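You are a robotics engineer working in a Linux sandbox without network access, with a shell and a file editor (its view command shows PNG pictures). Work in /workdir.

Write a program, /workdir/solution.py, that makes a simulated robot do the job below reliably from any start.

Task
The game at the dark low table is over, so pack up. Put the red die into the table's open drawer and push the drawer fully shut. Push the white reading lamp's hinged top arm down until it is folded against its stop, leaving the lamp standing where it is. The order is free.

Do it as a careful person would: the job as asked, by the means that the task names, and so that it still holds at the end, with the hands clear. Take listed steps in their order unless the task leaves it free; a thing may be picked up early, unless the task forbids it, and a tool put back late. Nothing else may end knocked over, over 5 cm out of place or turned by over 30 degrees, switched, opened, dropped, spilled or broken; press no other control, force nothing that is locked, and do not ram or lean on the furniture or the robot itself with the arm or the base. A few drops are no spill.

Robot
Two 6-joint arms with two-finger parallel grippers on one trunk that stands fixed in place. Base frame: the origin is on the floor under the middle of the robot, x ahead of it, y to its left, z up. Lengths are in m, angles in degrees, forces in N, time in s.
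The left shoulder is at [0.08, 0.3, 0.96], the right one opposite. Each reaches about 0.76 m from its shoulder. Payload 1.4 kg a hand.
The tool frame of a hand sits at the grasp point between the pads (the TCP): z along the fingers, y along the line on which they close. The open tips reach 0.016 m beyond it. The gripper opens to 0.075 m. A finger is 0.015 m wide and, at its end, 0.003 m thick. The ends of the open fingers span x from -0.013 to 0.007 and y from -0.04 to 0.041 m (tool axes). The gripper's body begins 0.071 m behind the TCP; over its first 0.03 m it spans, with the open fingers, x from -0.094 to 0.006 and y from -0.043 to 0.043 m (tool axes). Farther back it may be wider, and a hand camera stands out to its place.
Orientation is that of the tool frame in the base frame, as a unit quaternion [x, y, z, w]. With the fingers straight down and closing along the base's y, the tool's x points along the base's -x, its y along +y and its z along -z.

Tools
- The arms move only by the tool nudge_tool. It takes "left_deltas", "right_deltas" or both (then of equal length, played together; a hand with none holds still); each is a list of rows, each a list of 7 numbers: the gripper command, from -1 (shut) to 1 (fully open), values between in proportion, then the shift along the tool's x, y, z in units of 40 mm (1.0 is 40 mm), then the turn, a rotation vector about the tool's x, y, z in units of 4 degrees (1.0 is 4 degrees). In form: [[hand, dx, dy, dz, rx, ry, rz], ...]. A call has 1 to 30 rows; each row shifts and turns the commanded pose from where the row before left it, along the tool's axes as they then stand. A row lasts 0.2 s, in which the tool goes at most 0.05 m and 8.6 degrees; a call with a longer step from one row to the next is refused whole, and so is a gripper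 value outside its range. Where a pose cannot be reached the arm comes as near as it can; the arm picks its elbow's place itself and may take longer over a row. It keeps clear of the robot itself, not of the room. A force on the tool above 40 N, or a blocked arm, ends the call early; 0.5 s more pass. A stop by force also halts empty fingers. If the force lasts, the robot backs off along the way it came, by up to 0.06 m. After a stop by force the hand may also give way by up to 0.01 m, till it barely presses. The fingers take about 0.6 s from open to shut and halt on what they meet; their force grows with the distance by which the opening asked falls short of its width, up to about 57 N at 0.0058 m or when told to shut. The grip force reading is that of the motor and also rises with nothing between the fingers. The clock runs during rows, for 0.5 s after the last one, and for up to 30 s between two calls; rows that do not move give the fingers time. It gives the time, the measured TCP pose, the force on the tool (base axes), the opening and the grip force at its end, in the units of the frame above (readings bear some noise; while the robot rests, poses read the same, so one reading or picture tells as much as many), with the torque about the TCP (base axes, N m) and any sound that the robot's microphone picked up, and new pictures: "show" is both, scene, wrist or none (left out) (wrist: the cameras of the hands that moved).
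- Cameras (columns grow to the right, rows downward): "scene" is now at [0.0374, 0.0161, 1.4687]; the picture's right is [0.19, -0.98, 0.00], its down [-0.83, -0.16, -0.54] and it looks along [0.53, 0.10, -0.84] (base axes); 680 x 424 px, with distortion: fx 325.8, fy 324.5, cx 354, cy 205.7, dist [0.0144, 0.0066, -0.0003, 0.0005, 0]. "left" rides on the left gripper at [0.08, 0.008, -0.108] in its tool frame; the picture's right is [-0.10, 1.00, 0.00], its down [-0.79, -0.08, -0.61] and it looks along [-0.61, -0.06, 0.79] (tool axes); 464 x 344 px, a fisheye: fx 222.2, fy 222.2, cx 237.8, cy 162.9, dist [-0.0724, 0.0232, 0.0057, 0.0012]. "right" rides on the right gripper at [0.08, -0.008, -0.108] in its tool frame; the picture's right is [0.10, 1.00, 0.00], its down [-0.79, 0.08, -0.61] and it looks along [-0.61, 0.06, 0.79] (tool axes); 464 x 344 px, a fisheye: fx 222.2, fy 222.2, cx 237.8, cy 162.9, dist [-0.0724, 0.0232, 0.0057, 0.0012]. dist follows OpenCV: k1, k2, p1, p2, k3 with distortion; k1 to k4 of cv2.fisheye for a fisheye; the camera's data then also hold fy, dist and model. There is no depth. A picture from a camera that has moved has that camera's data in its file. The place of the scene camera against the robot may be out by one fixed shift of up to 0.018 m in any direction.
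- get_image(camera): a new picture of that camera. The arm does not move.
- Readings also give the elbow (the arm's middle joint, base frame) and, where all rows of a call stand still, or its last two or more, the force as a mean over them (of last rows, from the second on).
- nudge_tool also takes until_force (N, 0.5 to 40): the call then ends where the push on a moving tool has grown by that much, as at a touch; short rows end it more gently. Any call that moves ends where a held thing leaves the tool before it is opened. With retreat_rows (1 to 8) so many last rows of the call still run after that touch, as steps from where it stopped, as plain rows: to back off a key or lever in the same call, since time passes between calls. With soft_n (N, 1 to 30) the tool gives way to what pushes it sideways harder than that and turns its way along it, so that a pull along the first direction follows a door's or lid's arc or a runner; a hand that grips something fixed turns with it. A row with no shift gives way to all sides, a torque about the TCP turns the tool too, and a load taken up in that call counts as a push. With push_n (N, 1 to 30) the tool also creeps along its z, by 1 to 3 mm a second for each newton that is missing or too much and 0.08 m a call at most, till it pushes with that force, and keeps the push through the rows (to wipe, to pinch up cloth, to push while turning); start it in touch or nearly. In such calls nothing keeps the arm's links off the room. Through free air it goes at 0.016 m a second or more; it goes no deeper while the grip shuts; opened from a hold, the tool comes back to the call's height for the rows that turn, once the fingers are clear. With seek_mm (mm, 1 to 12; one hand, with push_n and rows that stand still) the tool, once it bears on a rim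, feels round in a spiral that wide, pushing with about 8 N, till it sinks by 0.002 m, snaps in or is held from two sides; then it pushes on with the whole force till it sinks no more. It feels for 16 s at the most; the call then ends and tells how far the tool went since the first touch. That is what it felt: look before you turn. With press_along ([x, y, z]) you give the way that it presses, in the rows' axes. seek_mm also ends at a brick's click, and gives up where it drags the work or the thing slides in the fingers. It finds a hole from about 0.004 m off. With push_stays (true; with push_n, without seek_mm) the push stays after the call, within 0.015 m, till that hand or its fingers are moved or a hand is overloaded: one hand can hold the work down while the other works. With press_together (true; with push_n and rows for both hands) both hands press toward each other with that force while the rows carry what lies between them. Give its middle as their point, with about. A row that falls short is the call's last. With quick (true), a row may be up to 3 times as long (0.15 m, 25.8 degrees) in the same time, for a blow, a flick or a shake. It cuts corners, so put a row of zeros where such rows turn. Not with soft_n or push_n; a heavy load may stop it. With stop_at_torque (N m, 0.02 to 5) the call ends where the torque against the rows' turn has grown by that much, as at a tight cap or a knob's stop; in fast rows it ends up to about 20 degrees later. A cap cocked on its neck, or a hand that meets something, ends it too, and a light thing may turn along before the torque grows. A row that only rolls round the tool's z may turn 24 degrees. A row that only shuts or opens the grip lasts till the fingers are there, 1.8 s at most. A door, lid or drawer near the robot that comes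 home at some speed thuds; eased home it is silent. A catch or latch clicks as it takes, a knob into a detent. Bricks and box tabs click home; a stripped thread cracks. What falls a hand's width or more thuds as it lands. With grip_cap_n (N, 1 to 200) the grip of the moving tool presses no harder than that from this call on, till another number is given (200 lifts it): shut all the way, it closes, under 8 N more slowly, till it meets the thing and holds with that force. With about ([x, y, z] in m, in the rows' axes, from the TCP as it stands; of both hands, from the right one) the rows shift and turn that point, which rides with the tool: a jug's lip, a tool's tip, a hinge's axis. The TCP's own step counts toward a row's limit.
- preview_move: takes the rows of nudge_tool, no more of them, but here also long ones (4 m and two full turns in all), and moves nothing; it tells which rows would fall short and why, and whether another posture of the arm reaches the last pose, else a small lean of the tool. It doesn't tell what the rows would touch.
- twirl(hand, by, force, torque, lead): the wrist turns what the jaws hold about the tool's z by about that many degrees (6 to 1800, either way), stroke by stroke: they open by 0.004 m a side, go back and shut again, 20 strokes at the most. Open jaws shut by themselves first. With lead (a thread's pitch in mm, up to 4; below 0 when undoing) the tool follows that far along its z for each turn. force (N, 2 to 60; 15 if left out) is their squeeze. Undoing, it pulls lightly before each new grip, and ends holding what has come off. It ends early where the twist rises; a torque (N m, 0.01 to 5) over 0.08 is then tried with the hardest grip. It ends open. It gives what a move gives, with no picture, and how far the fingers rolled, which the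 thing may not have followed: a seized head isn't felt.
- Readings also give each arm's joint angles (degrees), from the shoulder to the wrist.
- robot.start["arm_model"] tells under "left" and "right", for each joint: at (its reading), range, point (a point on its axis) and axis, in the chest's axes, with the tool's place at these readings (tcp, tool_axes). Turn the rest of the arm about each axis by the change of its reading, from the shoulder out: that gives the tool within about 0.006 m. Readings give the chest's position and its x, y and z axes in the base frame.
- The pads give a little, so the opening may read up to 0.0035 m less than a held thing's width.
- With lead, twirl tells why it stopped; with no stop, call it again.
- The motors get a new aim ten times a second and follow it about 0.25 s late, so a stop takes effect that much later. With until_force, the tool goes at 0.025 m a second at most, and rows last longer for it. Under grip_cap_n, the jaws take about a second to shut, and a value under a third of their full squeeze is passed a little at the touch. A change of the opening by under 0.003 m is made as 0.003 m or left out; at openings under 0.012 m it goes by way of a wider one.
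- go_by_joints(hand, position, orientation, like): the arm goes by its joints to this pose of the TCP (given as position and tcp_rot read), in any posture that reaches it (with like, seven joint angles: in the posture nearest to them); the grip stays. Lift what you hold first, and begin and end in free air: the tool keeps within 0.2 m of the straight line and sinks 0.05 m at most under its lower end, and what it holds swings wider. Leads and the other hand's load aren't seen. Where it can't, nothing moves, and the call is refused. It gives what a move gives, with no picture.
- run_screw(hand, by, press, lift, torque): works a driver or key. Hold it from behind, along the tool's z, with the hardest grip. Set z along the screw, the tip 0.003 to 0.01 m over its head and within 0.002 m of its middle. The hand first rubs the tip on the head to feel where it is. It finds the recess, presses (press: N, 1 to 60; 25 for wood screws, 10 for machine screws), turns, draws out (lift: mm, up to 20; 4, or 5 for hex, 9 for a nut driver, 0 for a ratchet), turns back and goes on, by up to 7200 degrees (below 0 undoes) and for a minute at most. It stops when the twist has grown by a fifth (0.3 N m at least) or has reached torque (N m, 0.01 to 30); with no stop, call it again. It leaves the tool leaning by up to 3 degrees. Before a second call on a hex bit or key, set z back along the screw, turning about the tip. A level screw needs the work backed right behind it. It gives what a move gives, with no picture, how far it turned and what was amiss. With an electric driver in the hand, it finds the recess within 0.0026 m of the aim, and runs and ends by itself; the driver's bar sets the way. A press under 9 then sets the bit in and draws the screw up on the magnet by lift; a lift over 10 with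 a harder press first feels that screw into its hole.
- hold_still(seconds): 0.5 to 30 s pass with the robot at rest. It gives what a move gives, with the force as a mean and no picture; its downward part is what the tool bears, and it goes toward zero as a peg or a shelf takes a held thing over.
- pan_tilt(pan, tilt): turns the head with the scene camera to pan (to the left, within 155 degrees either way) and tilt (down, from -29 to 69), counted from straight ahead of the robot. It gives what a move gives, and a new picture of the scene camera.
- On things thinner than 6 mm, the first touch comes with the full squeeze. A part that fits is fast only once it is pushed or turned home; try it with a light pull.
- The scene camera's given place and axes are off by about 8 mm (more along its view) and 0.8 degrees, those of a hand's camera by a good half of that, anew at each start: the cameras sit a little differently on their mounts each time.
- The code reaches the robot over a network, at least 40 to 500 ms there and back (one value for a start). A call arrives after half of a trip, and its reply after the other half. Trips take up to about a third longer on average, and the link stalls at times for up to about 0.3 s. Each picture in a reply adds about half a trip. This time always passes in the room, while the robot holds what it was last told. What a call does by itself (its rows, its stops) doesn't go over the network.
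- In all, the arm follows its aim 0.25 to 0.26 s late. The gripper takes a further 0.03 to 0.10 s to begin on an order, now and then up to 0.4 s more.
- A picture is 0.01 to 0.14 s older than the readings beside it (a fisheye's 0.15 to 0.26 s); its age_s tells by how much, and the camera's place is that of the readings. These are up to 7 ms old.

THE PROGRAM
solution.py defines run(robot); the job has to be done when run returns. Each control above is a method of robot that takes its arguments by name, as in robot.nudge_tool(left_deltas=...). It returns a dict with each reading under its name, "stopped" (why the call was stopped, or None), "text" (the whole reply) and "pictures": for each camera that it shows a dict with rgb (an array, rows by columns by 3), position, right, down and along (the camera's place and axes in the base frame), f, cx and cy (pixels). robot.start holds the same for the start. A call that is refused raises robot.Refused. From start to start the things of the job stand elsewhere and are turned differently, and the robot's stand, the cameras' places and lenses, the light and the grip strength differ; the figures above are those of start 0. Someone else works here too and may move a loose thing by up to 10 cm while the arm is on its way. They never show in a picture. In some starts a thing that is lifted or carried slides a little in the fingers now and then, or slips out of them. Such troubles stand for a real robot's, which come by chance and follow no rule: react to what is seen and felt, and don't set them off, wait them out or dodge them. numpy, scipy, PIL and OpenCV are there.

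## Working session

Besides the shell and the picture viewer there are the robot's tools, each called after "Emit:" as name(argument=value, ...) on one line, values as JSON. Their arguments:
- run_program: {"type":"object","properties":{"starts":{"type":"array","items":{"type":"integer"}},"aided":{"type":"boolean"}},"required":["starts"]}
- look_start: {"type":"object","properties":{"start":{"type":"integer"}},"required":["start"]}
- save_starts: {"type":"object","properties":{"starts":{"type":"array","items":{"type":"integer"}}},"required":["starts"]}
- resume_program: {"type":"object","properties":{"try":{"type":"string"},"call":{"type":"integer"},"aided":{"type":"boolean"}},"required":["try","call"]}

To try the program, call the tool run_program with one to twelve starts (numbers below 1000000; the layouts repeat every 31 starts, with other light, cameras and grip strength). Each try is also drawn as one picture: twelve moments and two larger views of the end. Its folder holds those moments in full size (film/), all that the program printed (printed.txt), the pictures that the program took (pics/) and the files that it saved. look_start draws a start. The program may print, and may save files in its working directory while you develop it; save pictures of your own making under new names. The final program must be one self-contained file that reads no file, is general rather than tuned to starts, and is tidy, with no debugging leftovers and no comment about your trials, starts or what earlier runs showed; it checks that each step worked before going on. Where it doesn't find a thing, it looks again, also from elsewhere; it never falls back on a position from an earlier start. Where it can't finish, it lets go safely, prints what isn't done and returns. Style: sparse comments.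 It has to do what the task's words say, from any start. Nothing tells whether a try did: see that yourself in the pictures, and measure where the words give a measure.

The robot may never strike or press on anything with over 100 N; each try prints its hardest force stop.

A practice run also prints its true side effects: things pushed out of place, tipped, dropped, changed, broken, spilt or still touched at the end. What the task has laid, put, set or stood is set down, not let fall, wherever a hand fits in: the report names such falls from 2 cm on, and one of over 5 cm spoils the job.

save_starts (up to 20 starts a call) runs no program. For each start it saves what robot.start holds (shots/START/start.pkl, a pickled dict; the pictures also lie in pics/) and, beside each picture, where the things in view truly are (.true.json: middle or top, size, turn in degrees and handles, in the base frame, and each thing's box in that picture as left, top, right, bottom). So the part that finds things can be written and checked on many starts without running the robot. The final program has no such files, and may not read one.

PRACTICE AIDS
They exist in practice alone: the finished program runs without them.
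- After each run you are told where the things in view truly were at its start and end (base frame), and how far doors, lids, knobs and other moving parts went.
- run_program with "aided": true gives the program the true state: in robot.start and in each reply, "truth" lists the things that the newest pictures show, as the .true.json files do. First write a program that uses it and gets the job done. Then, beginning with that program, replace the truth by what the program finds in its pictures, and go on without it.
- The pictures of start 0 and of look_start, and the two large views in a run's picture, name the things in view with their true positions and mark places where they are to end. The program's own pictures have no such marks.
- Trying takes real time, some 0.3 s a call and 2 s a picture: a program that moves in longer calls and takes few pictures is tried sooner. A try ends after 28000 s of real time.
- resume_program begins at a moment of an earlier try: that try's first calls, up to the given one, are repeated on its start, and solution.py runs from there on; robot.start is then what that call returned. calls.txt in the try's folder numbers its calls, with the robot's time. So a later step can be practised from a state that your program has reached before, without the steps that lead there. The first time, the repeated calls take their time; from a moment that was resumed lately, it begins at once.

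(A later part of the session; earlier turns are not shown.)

```bash
cd /workdir/dev; ls; cat mk.sh; wc -l p*.py hooks*.py; cat p1.py
```

```text
P.json
aid1.py
aid2.py
aid3.py
aid4.py
aid5.py
aid6.py
aid7.py
aid8.py
aidbase.py
aideyes.py
arm0.py
c1.py
data.py
ds.py
e1.py
e2.py
e3.py
ed.py
f1.py
f2.py
f3.py
f4.py
f5.py
first.pkl
g1.py
g10.py
g11.py
g12.py
g13.py
g14.py
g15.py
g16.py
g2.py
g3.py
g4.py
g5.py
g6.py
g7.py
g8.py
g9.py
h1.py
h10.py
h11.py
h12.py
h13.py
h14.py
h15.py
h16.py
h17.py
h18.py
h19.py
h2.py
h20.py
h21.py
h22.py
h23.py
h3.py
h4.py
h5.py
h6.py
h7.py
h8.py
h9.py
hooks.py
hooks_d.py
hooks_e.py
hooks_lamp.py
hooks_lamp2.py
i1.py
i2.py
i3.py
i4.py
i5.py
i6.py
lib.py
lib0.py
mk.sh
mont.py
p1.py
p2a.py
p2a_old.py
p2b.py
p3.py
p4.py
p4_aided.py
peek.py
plan.py
seen.pkl
shapes.py
show.py
summ.sh
t1.py
t10.py
t2.py
t3.py
t4.py
t5.py
t6.py
t7.py
t8.py
t9.py
v1.py
v2.py
vis.py
x1.py
xl.py
xl2.py
#!/bin/bash
cd /workdir/dev; cat p1.py p2a.py p2b.py p3.py p4.py $1 > ../solution.py; python3 -c "import ast;ast.parse(open('/workdir/solution.py').read())"; wc ../solution.py
   363 p1.py
   204 p2a.py
   196 p2a_old.py
   212 p2b.py
   155 p3.py
   279 p4.py
   208 p4_aided.py
     7 peek.py
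   144 plan.py
   108 hooks.py
    24 hooks_d.py
    20 hooks_e.py
   108 hooks_lamp.py
   108 hooks_lamp2.py
  2136 total
"""Pack up the low table: fold the lamp, put the die into the drawer, shut the drawer."""
from collections import defaultdict
from contextlib import suppress

import cv2
import numpy as np
from numpy import radians
from scipy.sparse.csgraph import dijkstra
from scipy.spatial import ConvexHull
from scipy.spatial.transform import Rotation

UP = np.array([0.0, 0.0, 1.0])


class Trouble(Exception):
    pass


class Blocked(Trouble):
    pass


def turn_z(angle):
    return Rotation.from_euler("z", angle).as_matrix()


def grid(*ranges):
    return np.stack(np.meshgrid(*ranges, indexing="ij"), -1).reshape(-1, len(ranges))


def cheapest(options):
    options = [option for option in options if np.isfinite(option[0])]
    if not options:
        raise Trouble("no arm reaches it")
    return min(options, key=lambda option: option[0])[1:]


class Box:
    def __init__(self, low, high, origin=np.zeros(3), axes=np.eye(3)):
        self.half = (np.array(high) - low) / 2
        self.centre = origin + axes @ (low + self.half)
        self.axes = axes

    def distance(self, points):
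        d = abs((points - self.centre) @ self.axes) - self.half
        return np.linalg.norm(np.maximum(d, 0), axis=-1) + np.minimum(d.max(-1), 0)


# ---- The robot. A posture is (swing, upper arm's elevation, elbow, wrist pitch, wrist yaw, roll).

SIDE = {"left": 1, "right": -1}
UPPER, FORE, WRIST = 0.264, 0.2523, 0.0738
WRIST_TO_TCP = np.array([0.0433, 0.0, 0.1667])
LOWEST = radians([-140, -22, 6, -69, -80, -112])
HIGHEST = radians([140, 170, 155, 96, 80, 112])
STIFFNESS = np.array([80.0, 80.0, 80.0, 10.0, 10.0, 10.0])
MOST_LAG = 0.089
OPENING = 0.075
TIP = np.array([0.0, 0.0, 0.014])
CAMERA = np.array([0.08, 0.0, -0.108])
TRUNK = [Box([-.2, -.41, 0], [.16, .41, .895]), Box([-.2, -.12, 0], [.1, .12, 1.55])]


def tool_axes(heading, tilt, roll=0.0):
    """Fingers leaning by tilt from straight down toward heading."""
    angles = np.stack(np.broadcast_arrays(heading, np.pi - tilt, roll), -1)
    return Rotation.from_euler("ZYZ", angles).as_matrix()


def forward(hand, q):
    """TCP, tool axes and the points (shoulder, elbow, wrist, hand's root) of postures q."""
    swing, up, bend, pitch, yaw, roll = np.atleast_2d(q).T[..., None]
    out = np.hstack([np.cos(swing), np.sin(swing), 0 * swing])
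    left = np.cross(UP, out)

    def ray(angle):
        return out * np.cos(angle) + UP * np.sin(angle)

    shoulder = [0.06, 0.3 * SIDE[hand], 0.96] + 0.02 * out
    elbow = shoulder + UPPER * ray(up)
    wrist = elbow + FORE * ray(up - bend)
    ahead = ray(up - bend - pitch)
    root = wrist + WRIST * ahead
    z = ahead * np.cos(yaw) + left * np.sin(yaw)
    under = np.cross(left, ahead)
    x = under * np.cos(roll) + np.cross(z, under) * np.sin(roll)
    axes = np.stack([x, np.cross(z, x), z], -1)
    return root + axes @ WRIST_TO_TCP, axes, (shoulder, elbow, wrist, root)


def inverse(hand, tcp, axes):
    """Postures for tool poses; the elbow is at its limit where they are out of reach."""
    root = np.atleast_2d(tcp - axes @ WRIST_TO_TCP - [0.06, 0.3 * SIDE[hand], 0.96])
    axes = np.broadcast_to(axes, (len(root), 3, 3))
    swing = np.arctan2(root[:, 1], root[:, 0])
    out = np.c_[np.cos(swing), np.sin(swing), 0 * swing]
    left = np.cross(UP, out)
    z = axes[:, :, 2]
    slope = np.arctan2((z * out).sum(1), -z[:, 2]) - np.pi / 2
    a = np.hypot(root[:, 0], root[:, 1]) - 0.02 - WRIST * np.cos(slope)
    b = root[:, 2] - WRIST * np.sin(slope)
    cosine = (a * a + b * b - UPPER ** 2 - FORE ** 2) / (2 * UPPER * FORE)
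    bend = np.arccos(np.clip(cosine, -1, np.cos(LOWEST[2])))
    up = np.arctan2(b, a) + np.arctan2(FORE * np.sin(bend), UPPER + FORE * np.cos(bend))
    under = out * np.sin(slope)[:, None] - UP * np.cos(slope)[:, None]
    roll = np.arctan2(-(axes[:, :, 1] * under).sum(1), (axes[:, :, 0] * under).sum(1))
    return np.c_[swing, up, bend, up - bend - slope, np.arcsin(np.clip((z * left).sum(1), -1, 1)), roll]


def joint_room(q):
    return np.minimum(q - LOWEST, HIGHEST - q).min(-1)


def give(hand, q, force):
    """How far the soft joints yield in postures q when the fingers push with force."""
    q = np.atleast_2d(q)
    moved = forward(hand, (q[:, None] + 1e-5 * np.eye(6)).reshape(-1, 6))[0].reshape(-1, 6, 3)
    return (moved - forward(hand, q)[0][:, None]) / 1e-5 @ force / STIFFNESS


def loaded(hand, tcp, axes, force):
    """The pose to command so that the soft arm rests at this pose while its fingers push with force."""
    q = inverse(hand, tcp, axes)
    tcps, axes, _ = forward(hand, np.clip(q + give(hand, q, force), LOWEST, HIGHEST))
    return tcps[0], axes[0]


def hand_balls(gap):
    """Balls (x, y, z, radius in the tool frame) that fill the hand, the fingers' ends first."""
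    finger = [(0, .002, .012, .004), (-.004, .003, -.002, .008), (-.003, .007, -.02, .01), (-.018, .004, -.022, .01),
              (-.006, .016, -.04, .012), (-.032, .012, -.042, .014), (-.006, .027, -.058, .013),
              (-.045, .025, -.058, .016), (-.08, .028, -.066, .013)]
    balls = [(x, s * (y + gap / 2), z, r) for x, y, z, r in finger for s in (1, -1)]
    balls += [(x, y, -.086, .018) for x in (-.008, -.044, -.08) for y in (-.03, 0, .03)]
    balls += [(-.043, 0, -.12, .032), (-.082, 0, -.118, .02), (.087, 0, -.119, .022), (.05, 0, -.125, .01),
              (.015, 0, -.13, .012)]
    return np.array(balls)


def clearance(hand, q, gap, boxes, first=0):
    """Least distance of each posture from the boxes, leaving out the balls before first."""
    tcp, axes, (shoulder, elbow, wrist, root) = forward(hand, q)
    balls = hand_balls(gap)[first:]
    links = [root, wrist] + [wrist + s * (elbow - wrist) for s in (.2, .4, .6, .8, 1)] + [(elbow + shoulder) / 2]
    centres = np.concatenate([tcp[:, None] + balls[:, :3] @ axes.transpose(0, 2, 1), np.stack(links, 1)], 1)
    radii = np.r_[balls[:, 3], .05, .05, .04, .04, .04, .045, .055, .04]
    return np.min([(b.distance(centres) - radii).min(1) for b in boxes], 0)


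def workable(hand, q, gap, room=0.12):
    return (joint_room(q) > room) & (clearance(hand, q, gap, TRUNK) > 0.008)


def between(a, b, step):
    return np.linspace(a, b, int(abs(b - a).max() / step) + 2)


def route(hand, start, goal, gap, boxes, margin):
    """Postures from start to goal that keep margin from the boxes (less near the ends if these are closer)."""
    ends = np.minimum(clearance(hand, [start, goal], gap, boxes) - 0.003, margin)
    trunk = min(clearance(hand, [start, goal], gap, TRUNK).min() - 0.003, 0.01)
    tips = forward(hand, [start, goal])[0]

    def free(q):
        near = np.linalg.norm(forward(hand, q)[0][:, None] - tips, axis=-1)
        need = np.minimum((ends + 0.15 * near).min(1), margin)
        return (clearance(hand, q, gap, boxes) > need) & (clearance(hand, q, gap, TRUNK) > trunk)

    rng = np.random.default_rng(0)
    for count in (0, 150, 500):
        nodes = start + rng.uniform(-.1, 1.1, (count, 1)) * (goal - start)
        nodes = nodes + rng.normal([0, .25, 0, 0, 0, 0], [.3, .35, .35, .35, .2, .15], (count, 6))
        nodes = np.clip(nodes, LOWEST + .1, HIGHEST - .1)
        nodes = np.vstack([start, goal, nodes[free(nodes)] if count else nodes])
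        cost = np.linalg.norm((nodes[:, None] - nodes) * [1, 1, .7, .5, .4, .3], axis=-1) + 0.1
        passed = set()
        for _ in range(600):
            total, before = dijkstra(cost, indices=0, return_predecessors=True)
            if np.isinf(total[1]):
                break
            way = [1]
            while way[0] != 0:
                way.insert(0, before[way[0]])
            for a, b in zip(way, way[1:]):
                if (a, b) not in passed and not free(between(nodes[a], nodes[b], .03)).all():
                    cost[a, b] = cost[b, a] = 0
                    break
                passed.add((a, b))
            else:
                return np.vstack([between(nodes[a], nodes[b], .08)[1:] for a, b in zip(way, way[1:])])
    raise Trouble("no free way for the arm")


class Arm:
    def __init__(self, robot, name):
        self.robot, self.name, self.gap = robot, name, OPENING
        self.high = 0.006  # By how much the fingers' height reads too high.
        self.read(robot.start)
        self.aim = self.tcp, self.axes

    def read(self, reply):
        self.tcp = np.array(reply[self.name + "_position"])
        self.axes = Rotation.from_quat(reply[self.name + "_tcp_rot"]).as_matrix()
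        self.width = reply[self.name + "_finger_gap"]
        self.force = np.array(reply[self.name + "_force"])
        self.joints = list(reply[self.name + "_joint angles"])

    def posture(self):
        return inverse(self.name, *self.aim)[0]

    def follow(self, tcps, axes, step=0.035, **options):
        rows, (place, frame) = [], self.aim
        for tcp, next_frame in zip(tcps, axes):
            turn = Rotation.from_matrix(frame.T @ next_frame).as_rotvec()
            n = int(max(np.linalg.norm(tcp - place) / step, np.linalg.norm(turn) / min(4 * step, 0.14))) + 1
            for _ in range(n):
                shift = frame.T @ (tcp - place) / n
                rows.append(np.r_[2 * self.gap / OPENING - 1, shift / 0.04, np.degrees(turn / n) / 4].tolist())
                frame = frame @ Rotation.from_rotvec(turn / n).as_matrix()
            place = tcp
        for i in range(0, len(rows), 30):
            reply = self.robot.nudge_tool(**{self.name + "_deltas": rows[i:i + 30]}, **options)
            self.read(reply)
            if reply["stopped"] or "out of reach" in reply["text"]:
                self.aim = self.tcp, self.axes
                why = reply["stopped"] or "out of the arm's reach"
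                raise Blocked(why) if "blocked" in why else Trouble(why)
        self.aim = place, Rotation.from_matrix(frame).as_matrix()

    def reach(self, postures, step):
        """Go through the postures with no joint fast, not even an elbow that is nearly straight."""
        way = np.vstack([self.posture(), np.clip(postures, LOWEST, HIGHEST)])
        q = np.vstack([between(a, b, 4 * step)[1:] for a, b in zip(way, way[1:])])
        self.follow(*forward(self.name, q)[:2], step)

    def move(self, tcp, axes=None, step=0.02):
        self.reach(inverse(self.name, tcp, self.aim[1] if axes is None else axes), step)

    def correct(self, tcp, axes, step=0.01):
        """Turn each joint's command on by what the joint lacks of this place and of half the turn."""
        turn = Rotation.from_matrix(axes @ self.axes.T).as_rotvec()
        wanted = inverse(self.name, tcp, Rotation.from_rotvec(0.5 * turn).as_matrix() @ self.axes)
        self.reach(self.posture() + wanted - inverse(self.name, self.tcp, self.axes), step)

    def settle(self, tcp, axes, within=0.002):
        miss = np.zeros(3)
        for _ in range(5):
            miss, last = tcp - self.tcp, miss
            if np.linalg.norm(miss) < within:
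                break
            self.correct(self.tcp + miss * (0.6 if miss @ last < 0 else 1), axes)

    def sink(self, tcp, axes, spare=0.02):
        """Lower the tool until it rests on something within spare of tcp, then ease the push."""
        short, slack = 0.0, 0.035
        while short < slack and not (short and self.force[2] > 22):
            before = self.tcp[2]
            if before < tcp[2] - spare:
                raise Trouble("nothing to rest on")
            step = np.clip(before - tcp[2] - 0.012 - 2 * short, 0.006, 0.02)
            self.correct(np.r_[(self.tcp if short else tcp)[:2], before - step], axes)
            short += step - (before - self.tcp[2])
            if before - self.tcp[2] > 0.5 * step:
                short, slack = 0.0, np.clip(1.6 * (self.tcp[2] - tcp[2]), 0.01, 0.035)
        self.move(self.aim[0] + (short - 0.002) * UP)
        if self.tcp[2] > tcp[2] + spare:
            raise Trouble("something is in the way")

    def grip(self, gap, force=200):
        self.gap = gap
        for _ in range(2):
            self.follow([self.aim[0]], [self.aim[1]], grip_cap_n=force)

    def travel(self, goal, boxes, margin=0.045):
        goal = np.clip(goal, LOWEST, HIGHEST)
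        self.reach(route(self.name, self.posture(), goal, self.gap, boxes, margin), 0.035)

    def rest_posture(self):
        swing = radians(55) * SIDE[self.name]
        place = np.array([.06, .3 * SIDE[self.name], .98]) + turn_z(swing)[:, 0] * .24
        return inverse(self.name, place, tool_axes(swing, 0))[0]

    def stow(self):
        """Draw the hand in toward the shoulder, then swing it out of the view."""
        swing = self.posture()[0]
        self.move(np.array([.06, .3 * SIDE[self.name], .93]) + turn_z(swing)[:, 0] * .2, tool_axes(swing, 0), .03)
        self.reach(self.rest_posture(), 0.035)
        self.restate()

    def restate(self):
        """Give the commanded pose outright, so that the rows that follow start from a known one."""
        tcp, axes = self.aim
        self.read(self.robot.go_by_joints(hand=self.name, position=tcp.tolist(), like=self.joints,
                                          orientation=Rotation.from_matrix(axes).as_quat().tolist()))

    def picture(self):
        self.read(self.robot.hold_still(seconds=0.5))
        return self.robot.get_image(camera=self.name)["pictures"][self.name]


# ---- The things. The table's frame has its origin under the middle of the top's front edge and x into the table.

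TOP, DRAWER_FLOOR, DRAWER_FACE, DIE = 0.755, 0.673, 0.02, 0.016
PIVOT, FOLDED = 1.047, radians(86)


class Table:
    def __init__(self, x, y, yaw, out):
        self.origin, self.yaw, self.out = np.array([x, y, 0.0]), yaw, out

    @property
    def axes(self):
        return turn_z(self.yaw)

    def world(self, points):
        return self.origin + points @ self.axes.T

    def local(self, points):
        return (points - self.origin) @ self.axes

    def boxes(self):
        """The table, and the bed with its cushions and rails around it."""
        spans = [([-.003, -.235, .73], [.76, .235, TOP]), ([.025, -.22, .5], [.74, .22, .73]),
                 ([-.25, -2, 0], [1, 2, .54]), ([-.2, .25, 0], [1, 2, .67]), ([-.2, -2, 0], [1, -.25, .67]),
                 ([-.22, -2, 0], [1, -.42, .8])]
        return [Box(low, high, self.origin, self.axes) for low, high in spans]

    def drawer_boxes(self):
        spans = [([0, -.185, .66], [.013, .185, .72]), ([0, -.145, .66], [.28, -.13, .715]),
                 ([0, .13, .66], [.28, .145, .715]), ([-.03, .15, .68], [0, .17, .705]),
                 ([-.03, -.17, .68], [0, -.15, .705])]
        face = self.world(np.array([DRAWER_FACE - self.out, 0, 0]))
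        return [Box(low, high, face, self.axes) for low, high in spans]


class Lamp:
    """Stands in the table's frame; its own x runs from the level head's end to the hinge."""

    def __init__(self, table, scene, height=PIVOT):
        self.table, self.place = table, np.array([scene["lamp_x"], scene["lamp_y"], height])
        self.turn, self.angle = scene["lamp_turn"], scene["angle"]

    @property
    def pivot(self):
        return self.table.world(self.place)

    @property
    def yaw(self):
        return self.table.yaw + self.turn

    def on_head(self, radius, angle):
        return self.pivot - radius * turn_z(self.yaw) @ [np.cos(angle), 0, np.sin(angle)]

    def angle_of(self, point):
        x, _, z = (self.pivot - point) @ turn_z(self.yaw)
        return np.arctan2(z, x)

    def boxes(self):
        axes = turn_z(self.yaw)
        head = axes @ Rotation.from_euler("y", -self.angle).as_matrix()
        return [Box([-.2, -.019, -.007], [.01, .019, .007], self.pivot, head),
                Box([.005, -.015, -.29], [.025, .015, .01], self.pivot, axes),
                Box([-.092, -.06, -.292], [.038, .06, -.27], self.pivot, axes)]
```

```bash
cd /workdir/dev; cat p3.py
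```

```text
# ---- Plans

HOLD_AT, HALFWAY, BEYOND = 0.176, radians(60), radians(4)
CARRY, BRINK = 0.018, 0.025
FEET = np.r_[np.arange(0.04, -0.06, -0.01), np.arange(-0.06, -0.3, -0.02)]
ON_DIE = np.array([-0.002, 0.0, 0.008])
# Views for a hand's camera in the table's frame: near, highest and lowest point, and slant.
ON_DRAWER = [(-.03, 0, .835), (.2, 0, TOP), (-.1, 0, .66)], 0.0
INTO_DRAWER = [(-.1, 0, .78), (.12, 0, .68), (-.08, 0, .7)], radians(68)
OVER_TOP = [[(.1, y, .9), (.4, y, TOP), (.05, y, TOP)] for y in (0.1, -0.15)]


def plan_fold(arms, lamp, end):
    """The arm, its heading, where the head lies in its fingers, and their tilt at each angle of the head."""
    angles = np.r_[np.linspace(lamp.angle, end, 11), end + BEYOND + radians(2)]
    tilts = radians(np.arange(25.0, 89.0))
    angle, tilt = grid(angles, tilts).T
    points = np.array([lamp.on_head(HOLD_AT, a) for a in angles]).repeat(len(tilts), 0)
    options = []
    for arm in arms:
        for aside, shallow in grid(radians([0, -4, 4, -8, 8, -12, 12, -17, 17, -22, 22]), [0, 0.004]):
            axes = tool_axes(lamp.yaw + aside, tilt)
            hold = np.array([0, 0, 0.008 + shallow])
            tcps = points - axes @ hold
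            q = inverse(arm.name, tcps, axes)
            lack = np.linalg.norm(forward(arm.name, q)[0] - tcps, axis=1)
            good = (tilt > angle - radians(22)) & (lack < 0.04) & workable(arm.name, q, 0.035, -1e-6)
            good &= joint_room(inverse(arm.name, tcps - 0.05 * axes[:, :, 2], axes)) > 0.03
            cost = tilt + 1.2 * np.maximum(radians(24) - q[:, 2], 0) + 0.5 * abs(q[:, 4]) + 150 * lack
            cost += 5 * np.maximum(0.12 - joint_room(q), 0)
            cost = np.where(good, cost, np.inf).reshape(len(angles), -1)
            total = 2.5 * abs(aside) + 30 * shallow + cost[-2].min() + 0.4 * cost.min(1).mean()
            options.append((total, arm, lamp.yaw + aside, hold, angles, tilts[cost.argmin(1)]))
    return cheapest(options)


def fold_loads(lamp, angle, torque):
    """Forces at the grip with this torque about the hinge, from those that aim into the base to flatter ones."""
    grip = HOLD_AT * np.array([np.cos(angle), -np.sin(angle)])
    lines = np.c_[FEET, 0 * FEET + TOP - PIVOT] - grip
    ahead, up = lines.T * torque / (grip[1] * lines[:, 0] - grip[0] * lines[:, 1])
    return (np.c_[-ahead, 0 * up, up] @ turn_z(lamp.yaw).T)[(-20 < up) & (up < 0)]


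def plan_view(arm, heading, near, highest, lowest, boxes, slant=0.0):
    """A posture close to near whose picture spans from highest to lowest, seen at a slant from straight down."""
    aside, back, high, tilt = grid(radians(np.arange(-45, 46, 15)), np.arange(-.05, .25, .03),
                                   np.arange(0, .2, .025), radians(np.arange(0, 65, 5))).T
    axes = tool_axes(heading + aside, tilt)
    tcp = near - back[:, None] * turn_z(heading + aside)[:, :, 0] + high[:, None] * UP
    q = inverse(arm.name, tcp, axes)
    good = workable(arm.name, q, OPENING, 0.08) & (clearance(arm.name, q, OPENING, boxes) > 0.045)
    sights = np.array([highest, lowest])[:, None] - tcp - axes @ CAMERA
    upper, lower = np.arctan2((sights * turn_z(heading + aside)[:, :, 0]).sum(-1), -sights[..., 2])
    cost = 0.6 * abs(upper - slant) + 0.5 * abs(aside) + np.linalg.norm(tcp - near, axis=1)
    cost += 3 * np.maximum(tilt - lower, 0) + 3 * np.maximum(upper - tilt - radians(45), 0)
    cost[~good] = np.inf
    return cost.min(), arm, q[cost.argmin()]


def plan_lamp_view(arm, lamp, boxes):
    base = lamp.on_head(0.09, 0) + (TOP - PIVOT) * UP
    return plan_view(arm, lamp.yaw, lamp.on_head(HOLD_AT, lamp.angle), lamp.on_head(0.1, lamp.angle), base, boxes)


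def plan_pick(arm, die, boxes, turn=None):
    """How the hand stands over the die: square to its faces if their turn is known and there is room."""
    toward = np.arctan2(die[1] - 0.3 * SIDE[arm.name], die[0] - 0.06)
    aside, tilt = grid(radians(np.arange(-90, 91, 10)), radians(np.arange(0, 50, 4))).T
    axes = tool_axes(toward + aside, tilt)
    cost = abs(tilt - radians(8)) + 0.1 * abs(aside)
    if turn is not None:
        cost += 0.25 * np.sin(2 * (toward + aside - turn)) ** 2
    for rise in (0.0, 0.03, 0.07):
        q = inverse(arm.name, die + rise * UP - axes @ ON_DIE, axes)
        room = clearance(arm.name, q, 0.05, boxes)
        cost += 15 * np.maximum(0.03 - room, 0)
        cost[~workable(arm.name, q, 0.05, 0.15) | (room < 0.004)] = np.inf
    return cost.min(), axes[cost.argmin()]


def plan_place(arm, table, side, boxes):
    """Where in the drawer the die goes, and how the hand stands for it."""
    x, y, aside, tilt, roll = grid(np.arange(-.06, -.02, .006), side * np.array([.015, .04, .07]),
                                   radians(np.arange(-60, 61, 15)), radians(np.arange(25, 61, 5)),
                                   radians(np.arange(-45, 46, 15))).T
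    axes = tool_axes(table.yaw + aside, tilt, roll)
    spots = table.world(np.c_[x, y, 0 * x + DRAWER_FLOOR + DIE / 2])
    cost = 0.1 * abs(aside) + 0.3 * abs(roll) + 3 * abs(abs(y) - 0.055)
    room = np.full(len(x), 0.016)
    brink = table.world(np.c_[0 * x + BRINK, y, 0 * x + TOP + DIE / 2 + CARRY])
    for stage in [spots + rise * UP for rise in (0.0, 0.04, 0.08, 0.11)] + [brink]:
        q = inverse(arm.name, stage - axes @ ON_DIE, axes)
        good = (joint_room(q) > 0.12) & (room > 0)
        good[good] = workable(arm.name, q[good], 0.03)
        room[good] = np.minimum(room[good], clearance(arm.name, q[good], 0.03, boxes))
        room[~good] = 0
    cost = np.where(room > 0, cost + 60 * (0.016 - room), np.inf)
    return cost.min(), spots[cost.argmin()], axes[cost.argmin()]


def push_pose(table, x, y, aside, roll, first, last):
    """The hand with its fingers' end at x before the drawer; it levels out to get under the table's edge."""
    tilt = first + (last - first) * np.clip((x + 0.09) / (DRAWER_FACE + 0.09), 0, 1)
    axes = tool_axes(table.yaw + aside, tilt, roll)
    return table.world(np.stack(np.broadcast_arrays(x, y, 0.683), -1)) - axes @ TIP, axes


def plan_push(arms, table, boxes):
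    """The arm and the way to hold it that is stiffest against the drawer and clear of the table."""
    choices = grid([-.1, -.05, 0, .05, .1], radians(np.arange(-45, 46, 15)), radians([-100, -80, 80, 100]),
                   radians([20, 30, 40, 50, 60, 75]), radians([55, 62, 68, 75, 82]))
    options = []
    for arm in arms:
        ways, room, lag = choices, np.full(len(choices), 0.012), np.zeros(len(choices))
        for x in np.linspace(DRAWER_FACE + 0.004, DRAWER_FACE - table.out - 0.035, 6):
            tcp, axes = push_pose(table, x, *ways.T)
            q = inverse(arm.name, tcp, axes)
            good = joint_room(q) > 0.15
            good[good] = workable(arm.name, q[good], 0)
            ways, q = ways[good], q[good]
            room = np.minimum(room[good], clearance(arm.name, q, 0, boxes, 6))
            pushed = q + give(arm.name, q, 12 * table.axes[:, 0])
            lag = np.maximum(lag[good], np.linalg.norm(forward(arm.name, pushed)[0] - tcp[good], axis=1))
            lag[~workable(arm.name, pushed, 0, 0)] += 0.05
        y, aside, _, first, last = ways.T
        cost = 0.004 * abs(aside) + 0.003 * abs(last - first) + 0.01 * abs(y) + 0.3 * lag - room
        options += [(c, arm, way) for c, way in zip(np.where(room > 0, cost, np.inf), ways)]
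    return cheapest(options)


def plan_relay(arm, arms, table, boxes):
    """A place on the top that both hands reach."""
    spots = table.world(grid([0.04, 0.08], [0.03, 0.08, 0.13], [TOP + DIE / 2]))
    spot = cheapest([(sum(plan_pick(a, s, boxes)[0] for a in arms), s) for s in spots])[0]
    return spot, plan_pick(arm, spot, boxes)[1]


def plan_carry(arm, table, goal, axes, boxes):
    """Level steps to goal, straight or by way of the table's front."""
    turn = Rotation.from_matrix(axes @ arm.axes.T).as_rotvec()
    _, y, z = table.local(arm.tcp)
    options = []
    for detour, via in enumerate([(arm.tcp + goal) / 2, table.world(np.array([table.local(goal)[0], y, z]))]):
        tcps = np.vstack([between(arm.tcp, via, 0.05)[1:], between(via, goal, 0.05)[1:]])
        for hurry in (1, 0.5, 2):
            share = np.linspace(0, 1, len(tcps) + 1)[1:, None] ** hurry
            frames = Rotation.from_rotvec(share * turn).as_matrix() @ arm.axes
            q = inverse(arm.name, tcps, frames)
            room = min(clearance(arm.name, q, DIE, boxes).min(), 0.03)
            if workable(arm.name, q, DIE, 0.03).all() and room > 0:
                options.append((0.003 * detour + 0.001 * (hurry != 1) - room, tcps, frames))
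    return cheapest(options)
```

```bash
cd /workdir/dev; cat p4.py
```

```text
# ---- The job

class Job(Eyes):
    def __init__(self, robot):
        super().__init__(robot)
        self.arms = [Arm(robot, name) for name in SIDE]
        self.busy = self.sighted = None
        self.hinge, self.pushed_from = 0.5, -np.inf
        self.over_drawer = self.home = False

    def prepare(self):
        for arm in self.arms:
            arm.stow()
            self.see_mount(arm)
        self.survey()

    def room(self):
        return self.table.boxes() + self.table.drawer_boxes() + self.lamp.boxes()

    def go(self, arm, goal, gap):
        if self.busy is not arm:
            self.withdraw()
        self.busy, arm.gap = arm, gap
        arm.travel(goal, self.room())

    def look(self, arms, points, slant=0.0):
        points = self.table.world(np.array(points))
        arm, posture = cheapest(plan_view(a, self.table.yaw, *points, self.room(), slant) for a in arms)
        self.go(arm, posture, OPENING)
        return self.sight_table(arm)

    def withdraw(self):
        for _ in range(3):
            with suppress(Trouble):
                if self.busy:
                    self.back_off(self.busy)
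        if self.busy:
            raise Trouble("the arm does not get clear")

    def back_off(self, arm):
        """Let go, draw the fingers back and put the arm to rest."""
        if arm.gap == 0 and arm.width > 0.008:
            arm.move(arm.tcp, arm.axes, 0.01)
            arm.grip(min(arm.width + 0.025, OPENING))
        ways = [arm.tcp + 0.05 * d / np.linalg.norm(d) for d in (-arm.axes[:, 2], UP - arm.axes[:, 2], UP)]
        q = inverse(arm.name, np.array(ways), arm.axes)
        room = np.minimum(clearance(arm.name, q, arm.gap, self.room()), 0.04) - [0, 0.005, 0.01]
        room[~workable(arm.name, q, arm.gap, 0.02)] = -1
        if room.max() > 0:
            arm.move(arm.aim[0] + ways[room.argmax()] - arm.tcp)
        arm.travel(arm.rest_posture(), self.room())
        self.busy = None
        arm.restate()

    def lamp_folded(self):
        """The head is seen on its stop, or close to it after a firm push that brought it no farther."""
        folded = self.see_lamp() > FOLDED - radians(1.5)
        folded |= FOLDED - radians(3) < self.lamp.angle < self.pushed_from + radians(1.2)
        if folded:
            self.pushed_from = np.inf
        return folded

    def fold_lamp(self):
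        """Hold the head by its sides and push it down: halfway, or from there on to its stop."""
        lamp, start = self.lamp, self.lamp.angle
        end = HALFWAY if start < HALFWAY - radians(15) else FOLDED
        lamp.angle = min(lamp.angle, end - radians(1))
        arm = plan_fold(self.arms, lamp, end)[0]
        if self.sighted is not arm:
            self.go(*cheapest([plan_lamp_view(arm, lamp, self.room())]), OPENING)
            self.sight_lamp(arm, 0.06)
            lamp.angle = min(lamp.angle, end - radians(1))
        _, heading, hold, angles, tilts = plan_fold([arm], lamp, end)

        def pose(angle):
            axes = tool_axes(heading, np.interp(angle, angles, tilts))
            return lamp.on_head(HOLD_AT, angle) - axes @ hold, axes

        self.sighted = None
        tcp, axes = pose(lamp.angle)
        self.go(arm, inverse(arm.name, tcp - 0.05 * axes[:, 2], axes)[0], OPENING)
        arm.settle(tcp - 0.05 * axes[:, 2], axes, 0.005)
        if start < HALFWAY + radians(12):  # A steeper head shows poorly from here.
            self.sight_lamp(arm, 0.025)
        self.take_head(arm, pose, 18 if end < FOLDED else 30)
        self.sighted, self.pushed_from = arm, start
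        self.turn_head(arm, pose, hold, end + BEYOND * (end == FOLDED))
        arm.move(arm.tcp, arm.axes, 0.012)
        arm.grip(OPENING)

    def take_head(self, arm, pose, force):
        """Where the fingers shut short of the head, it lies farther along its arc."""
        for _ in range(3):
            arm.settle(*pose(self.lamp.angle))
            arm.grip(0, force)
            if 0.028 < arm.width < 0.044:
                return
            arm.grip(OPENING)
            self.lamp.angle += radians(2)
        raise Trouble("the fingers missed the lamp's head")

    def turn_head(self, arm, pose, hold, end):
        """Lead the head along its arc. The force aims at the base, so that the lamp stays standing."""
        lamp = self.lamp
        lead = lamp.angle_of(arm.tcp + arm.axes @ hold) - lamp.angle
        first = goal = lamp.angle
        torque = sliding = 0.7 * self.hinge
        most_lag, bearing = MOST_LAG, False
        for _ in range(60):
            now = lamp.angle_of(arm.tcp + arm.axes @ hold) - lead
            lamp.angle = min(now, FOLDED)
            torque = np.clip(torque + 3 * (goal - now), 0.2, 3.0)
            if now > goal - radians(1) > first:
                sliding = self.hinge = torque
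            if now > end or torque >= 3.0 or (now > FOLDED - radians(5) and torque > sliding + 0.9):
                break
            goal = now + bearing * np.clip(end + radians(1) - now, radians(2), radians(4))
            loads = fold_loads(lamp, min(goal + lead, FOLDED), torque)
            aims = [loaded(arm.name, *pose(goal + lead), load) for load in loads]
            lags = np.array([np.linalg.norm(aim[0] - arm.tcp) for aim in aims])
            if not aims or lags.min() > most_lag + 0.006:
                break
            try:
                arm.move(*aims[np.maximum(lags, most_lag).argmin()], 0.01)
                bearing = True
            except Blocked:
                most_lag, bearing = most_lag - 0.007, False

    def die_inside(self):
        self.see_die()
        for points, slant in [INTO_DRAWER, ON_DRAWER] + [(points, 0.0) for points in OVER_TOP]:
            if self.die is None:
                with suppress(Trouble):
                    view, scene = self.look(self.arms, points, slant)
                    self.die = find_die(view, FAR_RED, scene, die_spots(self.table.out))
        self.withdraw()
        if self.die is not None:
            return self.die[2] < TOP
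        if not self.over_drawer:
            raise Trouble("the die is not to be seen")
        print("The die left the fingers in the drawer, but it is out of sight there.")
        return True

    def put_die(self):
        """Take the die to the drawer, or to where the other hand can take it on."""
        table, lamp, self.sighted = self.table, self.lamp.boxes(), None
        side = self.free_side()
        picks = {arm: plan_pick(arm, table.world(self.die), lamp)[0] for arm in self.arms}
        costs = {arm: picks[arm] + plan_place(arm, table, side, self.room())[0] for arm in self.arms}
        direct = np.isfinite(min(costs.values()))
        arm = cheapest((costs[a] if direct else picks[a], a) for a in self.arms)[0]
        if direct:
            self.look([arm], *ON_DRAWER)
            spot, axes = cheapest([plan_place(arm, table, side, self.room())])
        else:
            spot, axes = plan_relay(arm, self.arms, table, lamp)
        self.pick(arm)
        taken = arm.tcp + arm.axes @ ON_DIE, arm.axes
        arm.high = taken[0][2] - TOP - DIE / 2
        try:
            self.carry(arm, spot + arm.high * UP, axes)
        except Trouble:
            if self.holds(arm):
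                self.carry(arm, *taken)
            raise

    def pick(self, arm):
        self.over_drawer = False
        die, turn = self.table.world(self.die), None
        for _ in range(2):
            axes = plan_pick(arm, die, self.lamp.boxes(), turn)[1]
            above = die + 0.07 * UP - axes @ ON_DIE
            self.go(arm, inverse(arm.name, above, axes)[0], 0.05)
            arm.settle(above, axes, 0.004)
            die, turn = self.sight_die(arm, 0.036)
        arm.settle(die + 0.03 * UP - axes @ ON_DIE, axes, 0.004)
        spot = self.sight_die(arm, 0.009)[0] - axes @ ON_DIE
        for rise in (0.02, 0.014, 0.014):
            arm.settle(spot + rise * UP, axes)
            arm.sink(spot, axes)
            miss = (self.sight_die(arm, 0.009)[0] - arm.tcp - arm.axes @ ON_DIE) * [1, 1, 0]
            if np.linalg.norm(miss) < 0.005:
                break
            spot = spot + miss
        arm.grip(0)

    def holds(self, arm):
        return arm.gap == 0 and 0.011 < arm.width < 0.025

    def carry(self, arm, spot, axes):
        """Take the die low over the top to spot and set it down there."""
        def check():
            if not self.holds(arm):
                raise Trouble("the die is not in the fingers")

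        check()
        level = TOP + DIE / 2 + arm.high + CARRY
        arm.settle(np.r_[arm.tcp[:2], level - (arm.axes @ ON_DIE)[2]], arm.axes, 0.004)
        x, y, _ = self.table.local(spot)
        edge = self.table.world(np.array([max(x, BRINK), y, level])) - axes @ ON_DIE
        for tcp, frame in zip(*plan_carry(arm, self.table, edge, axes, self.lamp.boxes())):
            check()
            arm.correct(tcp, frame, 0.015)
        check()
        self.over_drawer = x < 0
        arm.settle(np.r_[(spot - axes @ ON_DIE)[:2], edge[2]], axes, 0.004)
        check()
        arm.sink(spot - axes @ ON_DIE, axes)
        arm.grip(0.035)
        arm.correct(arm.tcp + 0.04 * UP, axes)

    def drawer_shut(self):
        self.see_drawer()
        return self.home and self.table.out < 0.04

    def shut_drawer(self):
        """Push on the drawer's front with the shut fingers until more force takes it no farther."""
        table, self.home = self.table, False
        arm, way = plan_push(self.arms, table, table.boxes() + self.lamp.boxes())
        ahead = table.axes[:, 0]

        def pose(x):
            tcp, axes = push_pose(table, x, *way)
            return tcp + np.clip(arm.high, 0, 0.015) * UP, axes

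        goal = DRAWER_FACE - table.out - 0.035
        tcp, axes = pose(goal)
        self.go(arm, inverse(arm.name, tcp, axes)[0], 0)
        arm.settle(tcp, axes, 0.003)
        bias, force, sliding, still = arm.aim[0] - tcp, 0.0, 0.0, 0
        bias -= ahead * (bias @ ahead)
        for _ in range(60):
            now = table.local(arm.tcp + arm.axes @ TIP)[0]
            table.out = np.clip(DRAWER_FACE - now, 0, table.out)
            bias = np.clip(bias + 0.5 * (pose(now)[0] - arm.tcp), -0.025, 0.025)
            force = np.clip(force + 180 * (goal - now), 0, 45)
            still = still + 1 if goal - now > 0.007 else 0
            sliding = sliding if still else force
            self.home = now > DRAWER_FACE - 0.04 and still > 1
            firm = force > sliding + 9 or force > sliding + 4 and np.linalg.norm(arm.force) > 24
            if self.home and firm or now > DRAWER_FACE + 0.035 or arm.force @ ahead < -30:
                break
            goal = now + 0.01
            aim = loaded(arm.name, *pose(goal), force * ahead)
            if np.linalg.norm(aim[0] + bias - arm.tcp) > MOST_LAG:
                break
            arm.move(aim[0] + bias, aim[1], 0.008)
        arm.move(*pose(now - 0.03), 0.012)

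    def keep_at(self, step, done, attempts):
        """Repeat a step until, with the arms out of the way, its work is seen to be done."""
        for left in range(attempts, -1, -1):
            try:
                self.withdraw()
                if done():
                    return True
                if left:
                    step()
            except (Trouble, self.robot.Refused) as trouble:
                print("Interrupted:", trouble)
        return False


def run(robot):
    job = Job(robot)
    try:
        job.prepare()
    except (Trouble, robot.Refused) as trouble:
        print("Nothing is done:", trouble)
        return
    job.keep_at(job.fold_lamp, job.lamp_folded, 6)
    inside = job.keep_at(job.put_die, job.die_inside, 7)
    shut = inside and job.keep_at(job.shut_drawer, job.drawer_shut, 3)
    folded = job.keep_at(job.fold_lamp, job.lamp_folded, 1)
    undone = [task for task, done in (("fold the lamp", folded), ("put the die into the drawer", inside),
                                      ("shut the drawer", shut)) if not done]
    print("Not done: " + "; ".join(undone) if undone else "Done.")
```

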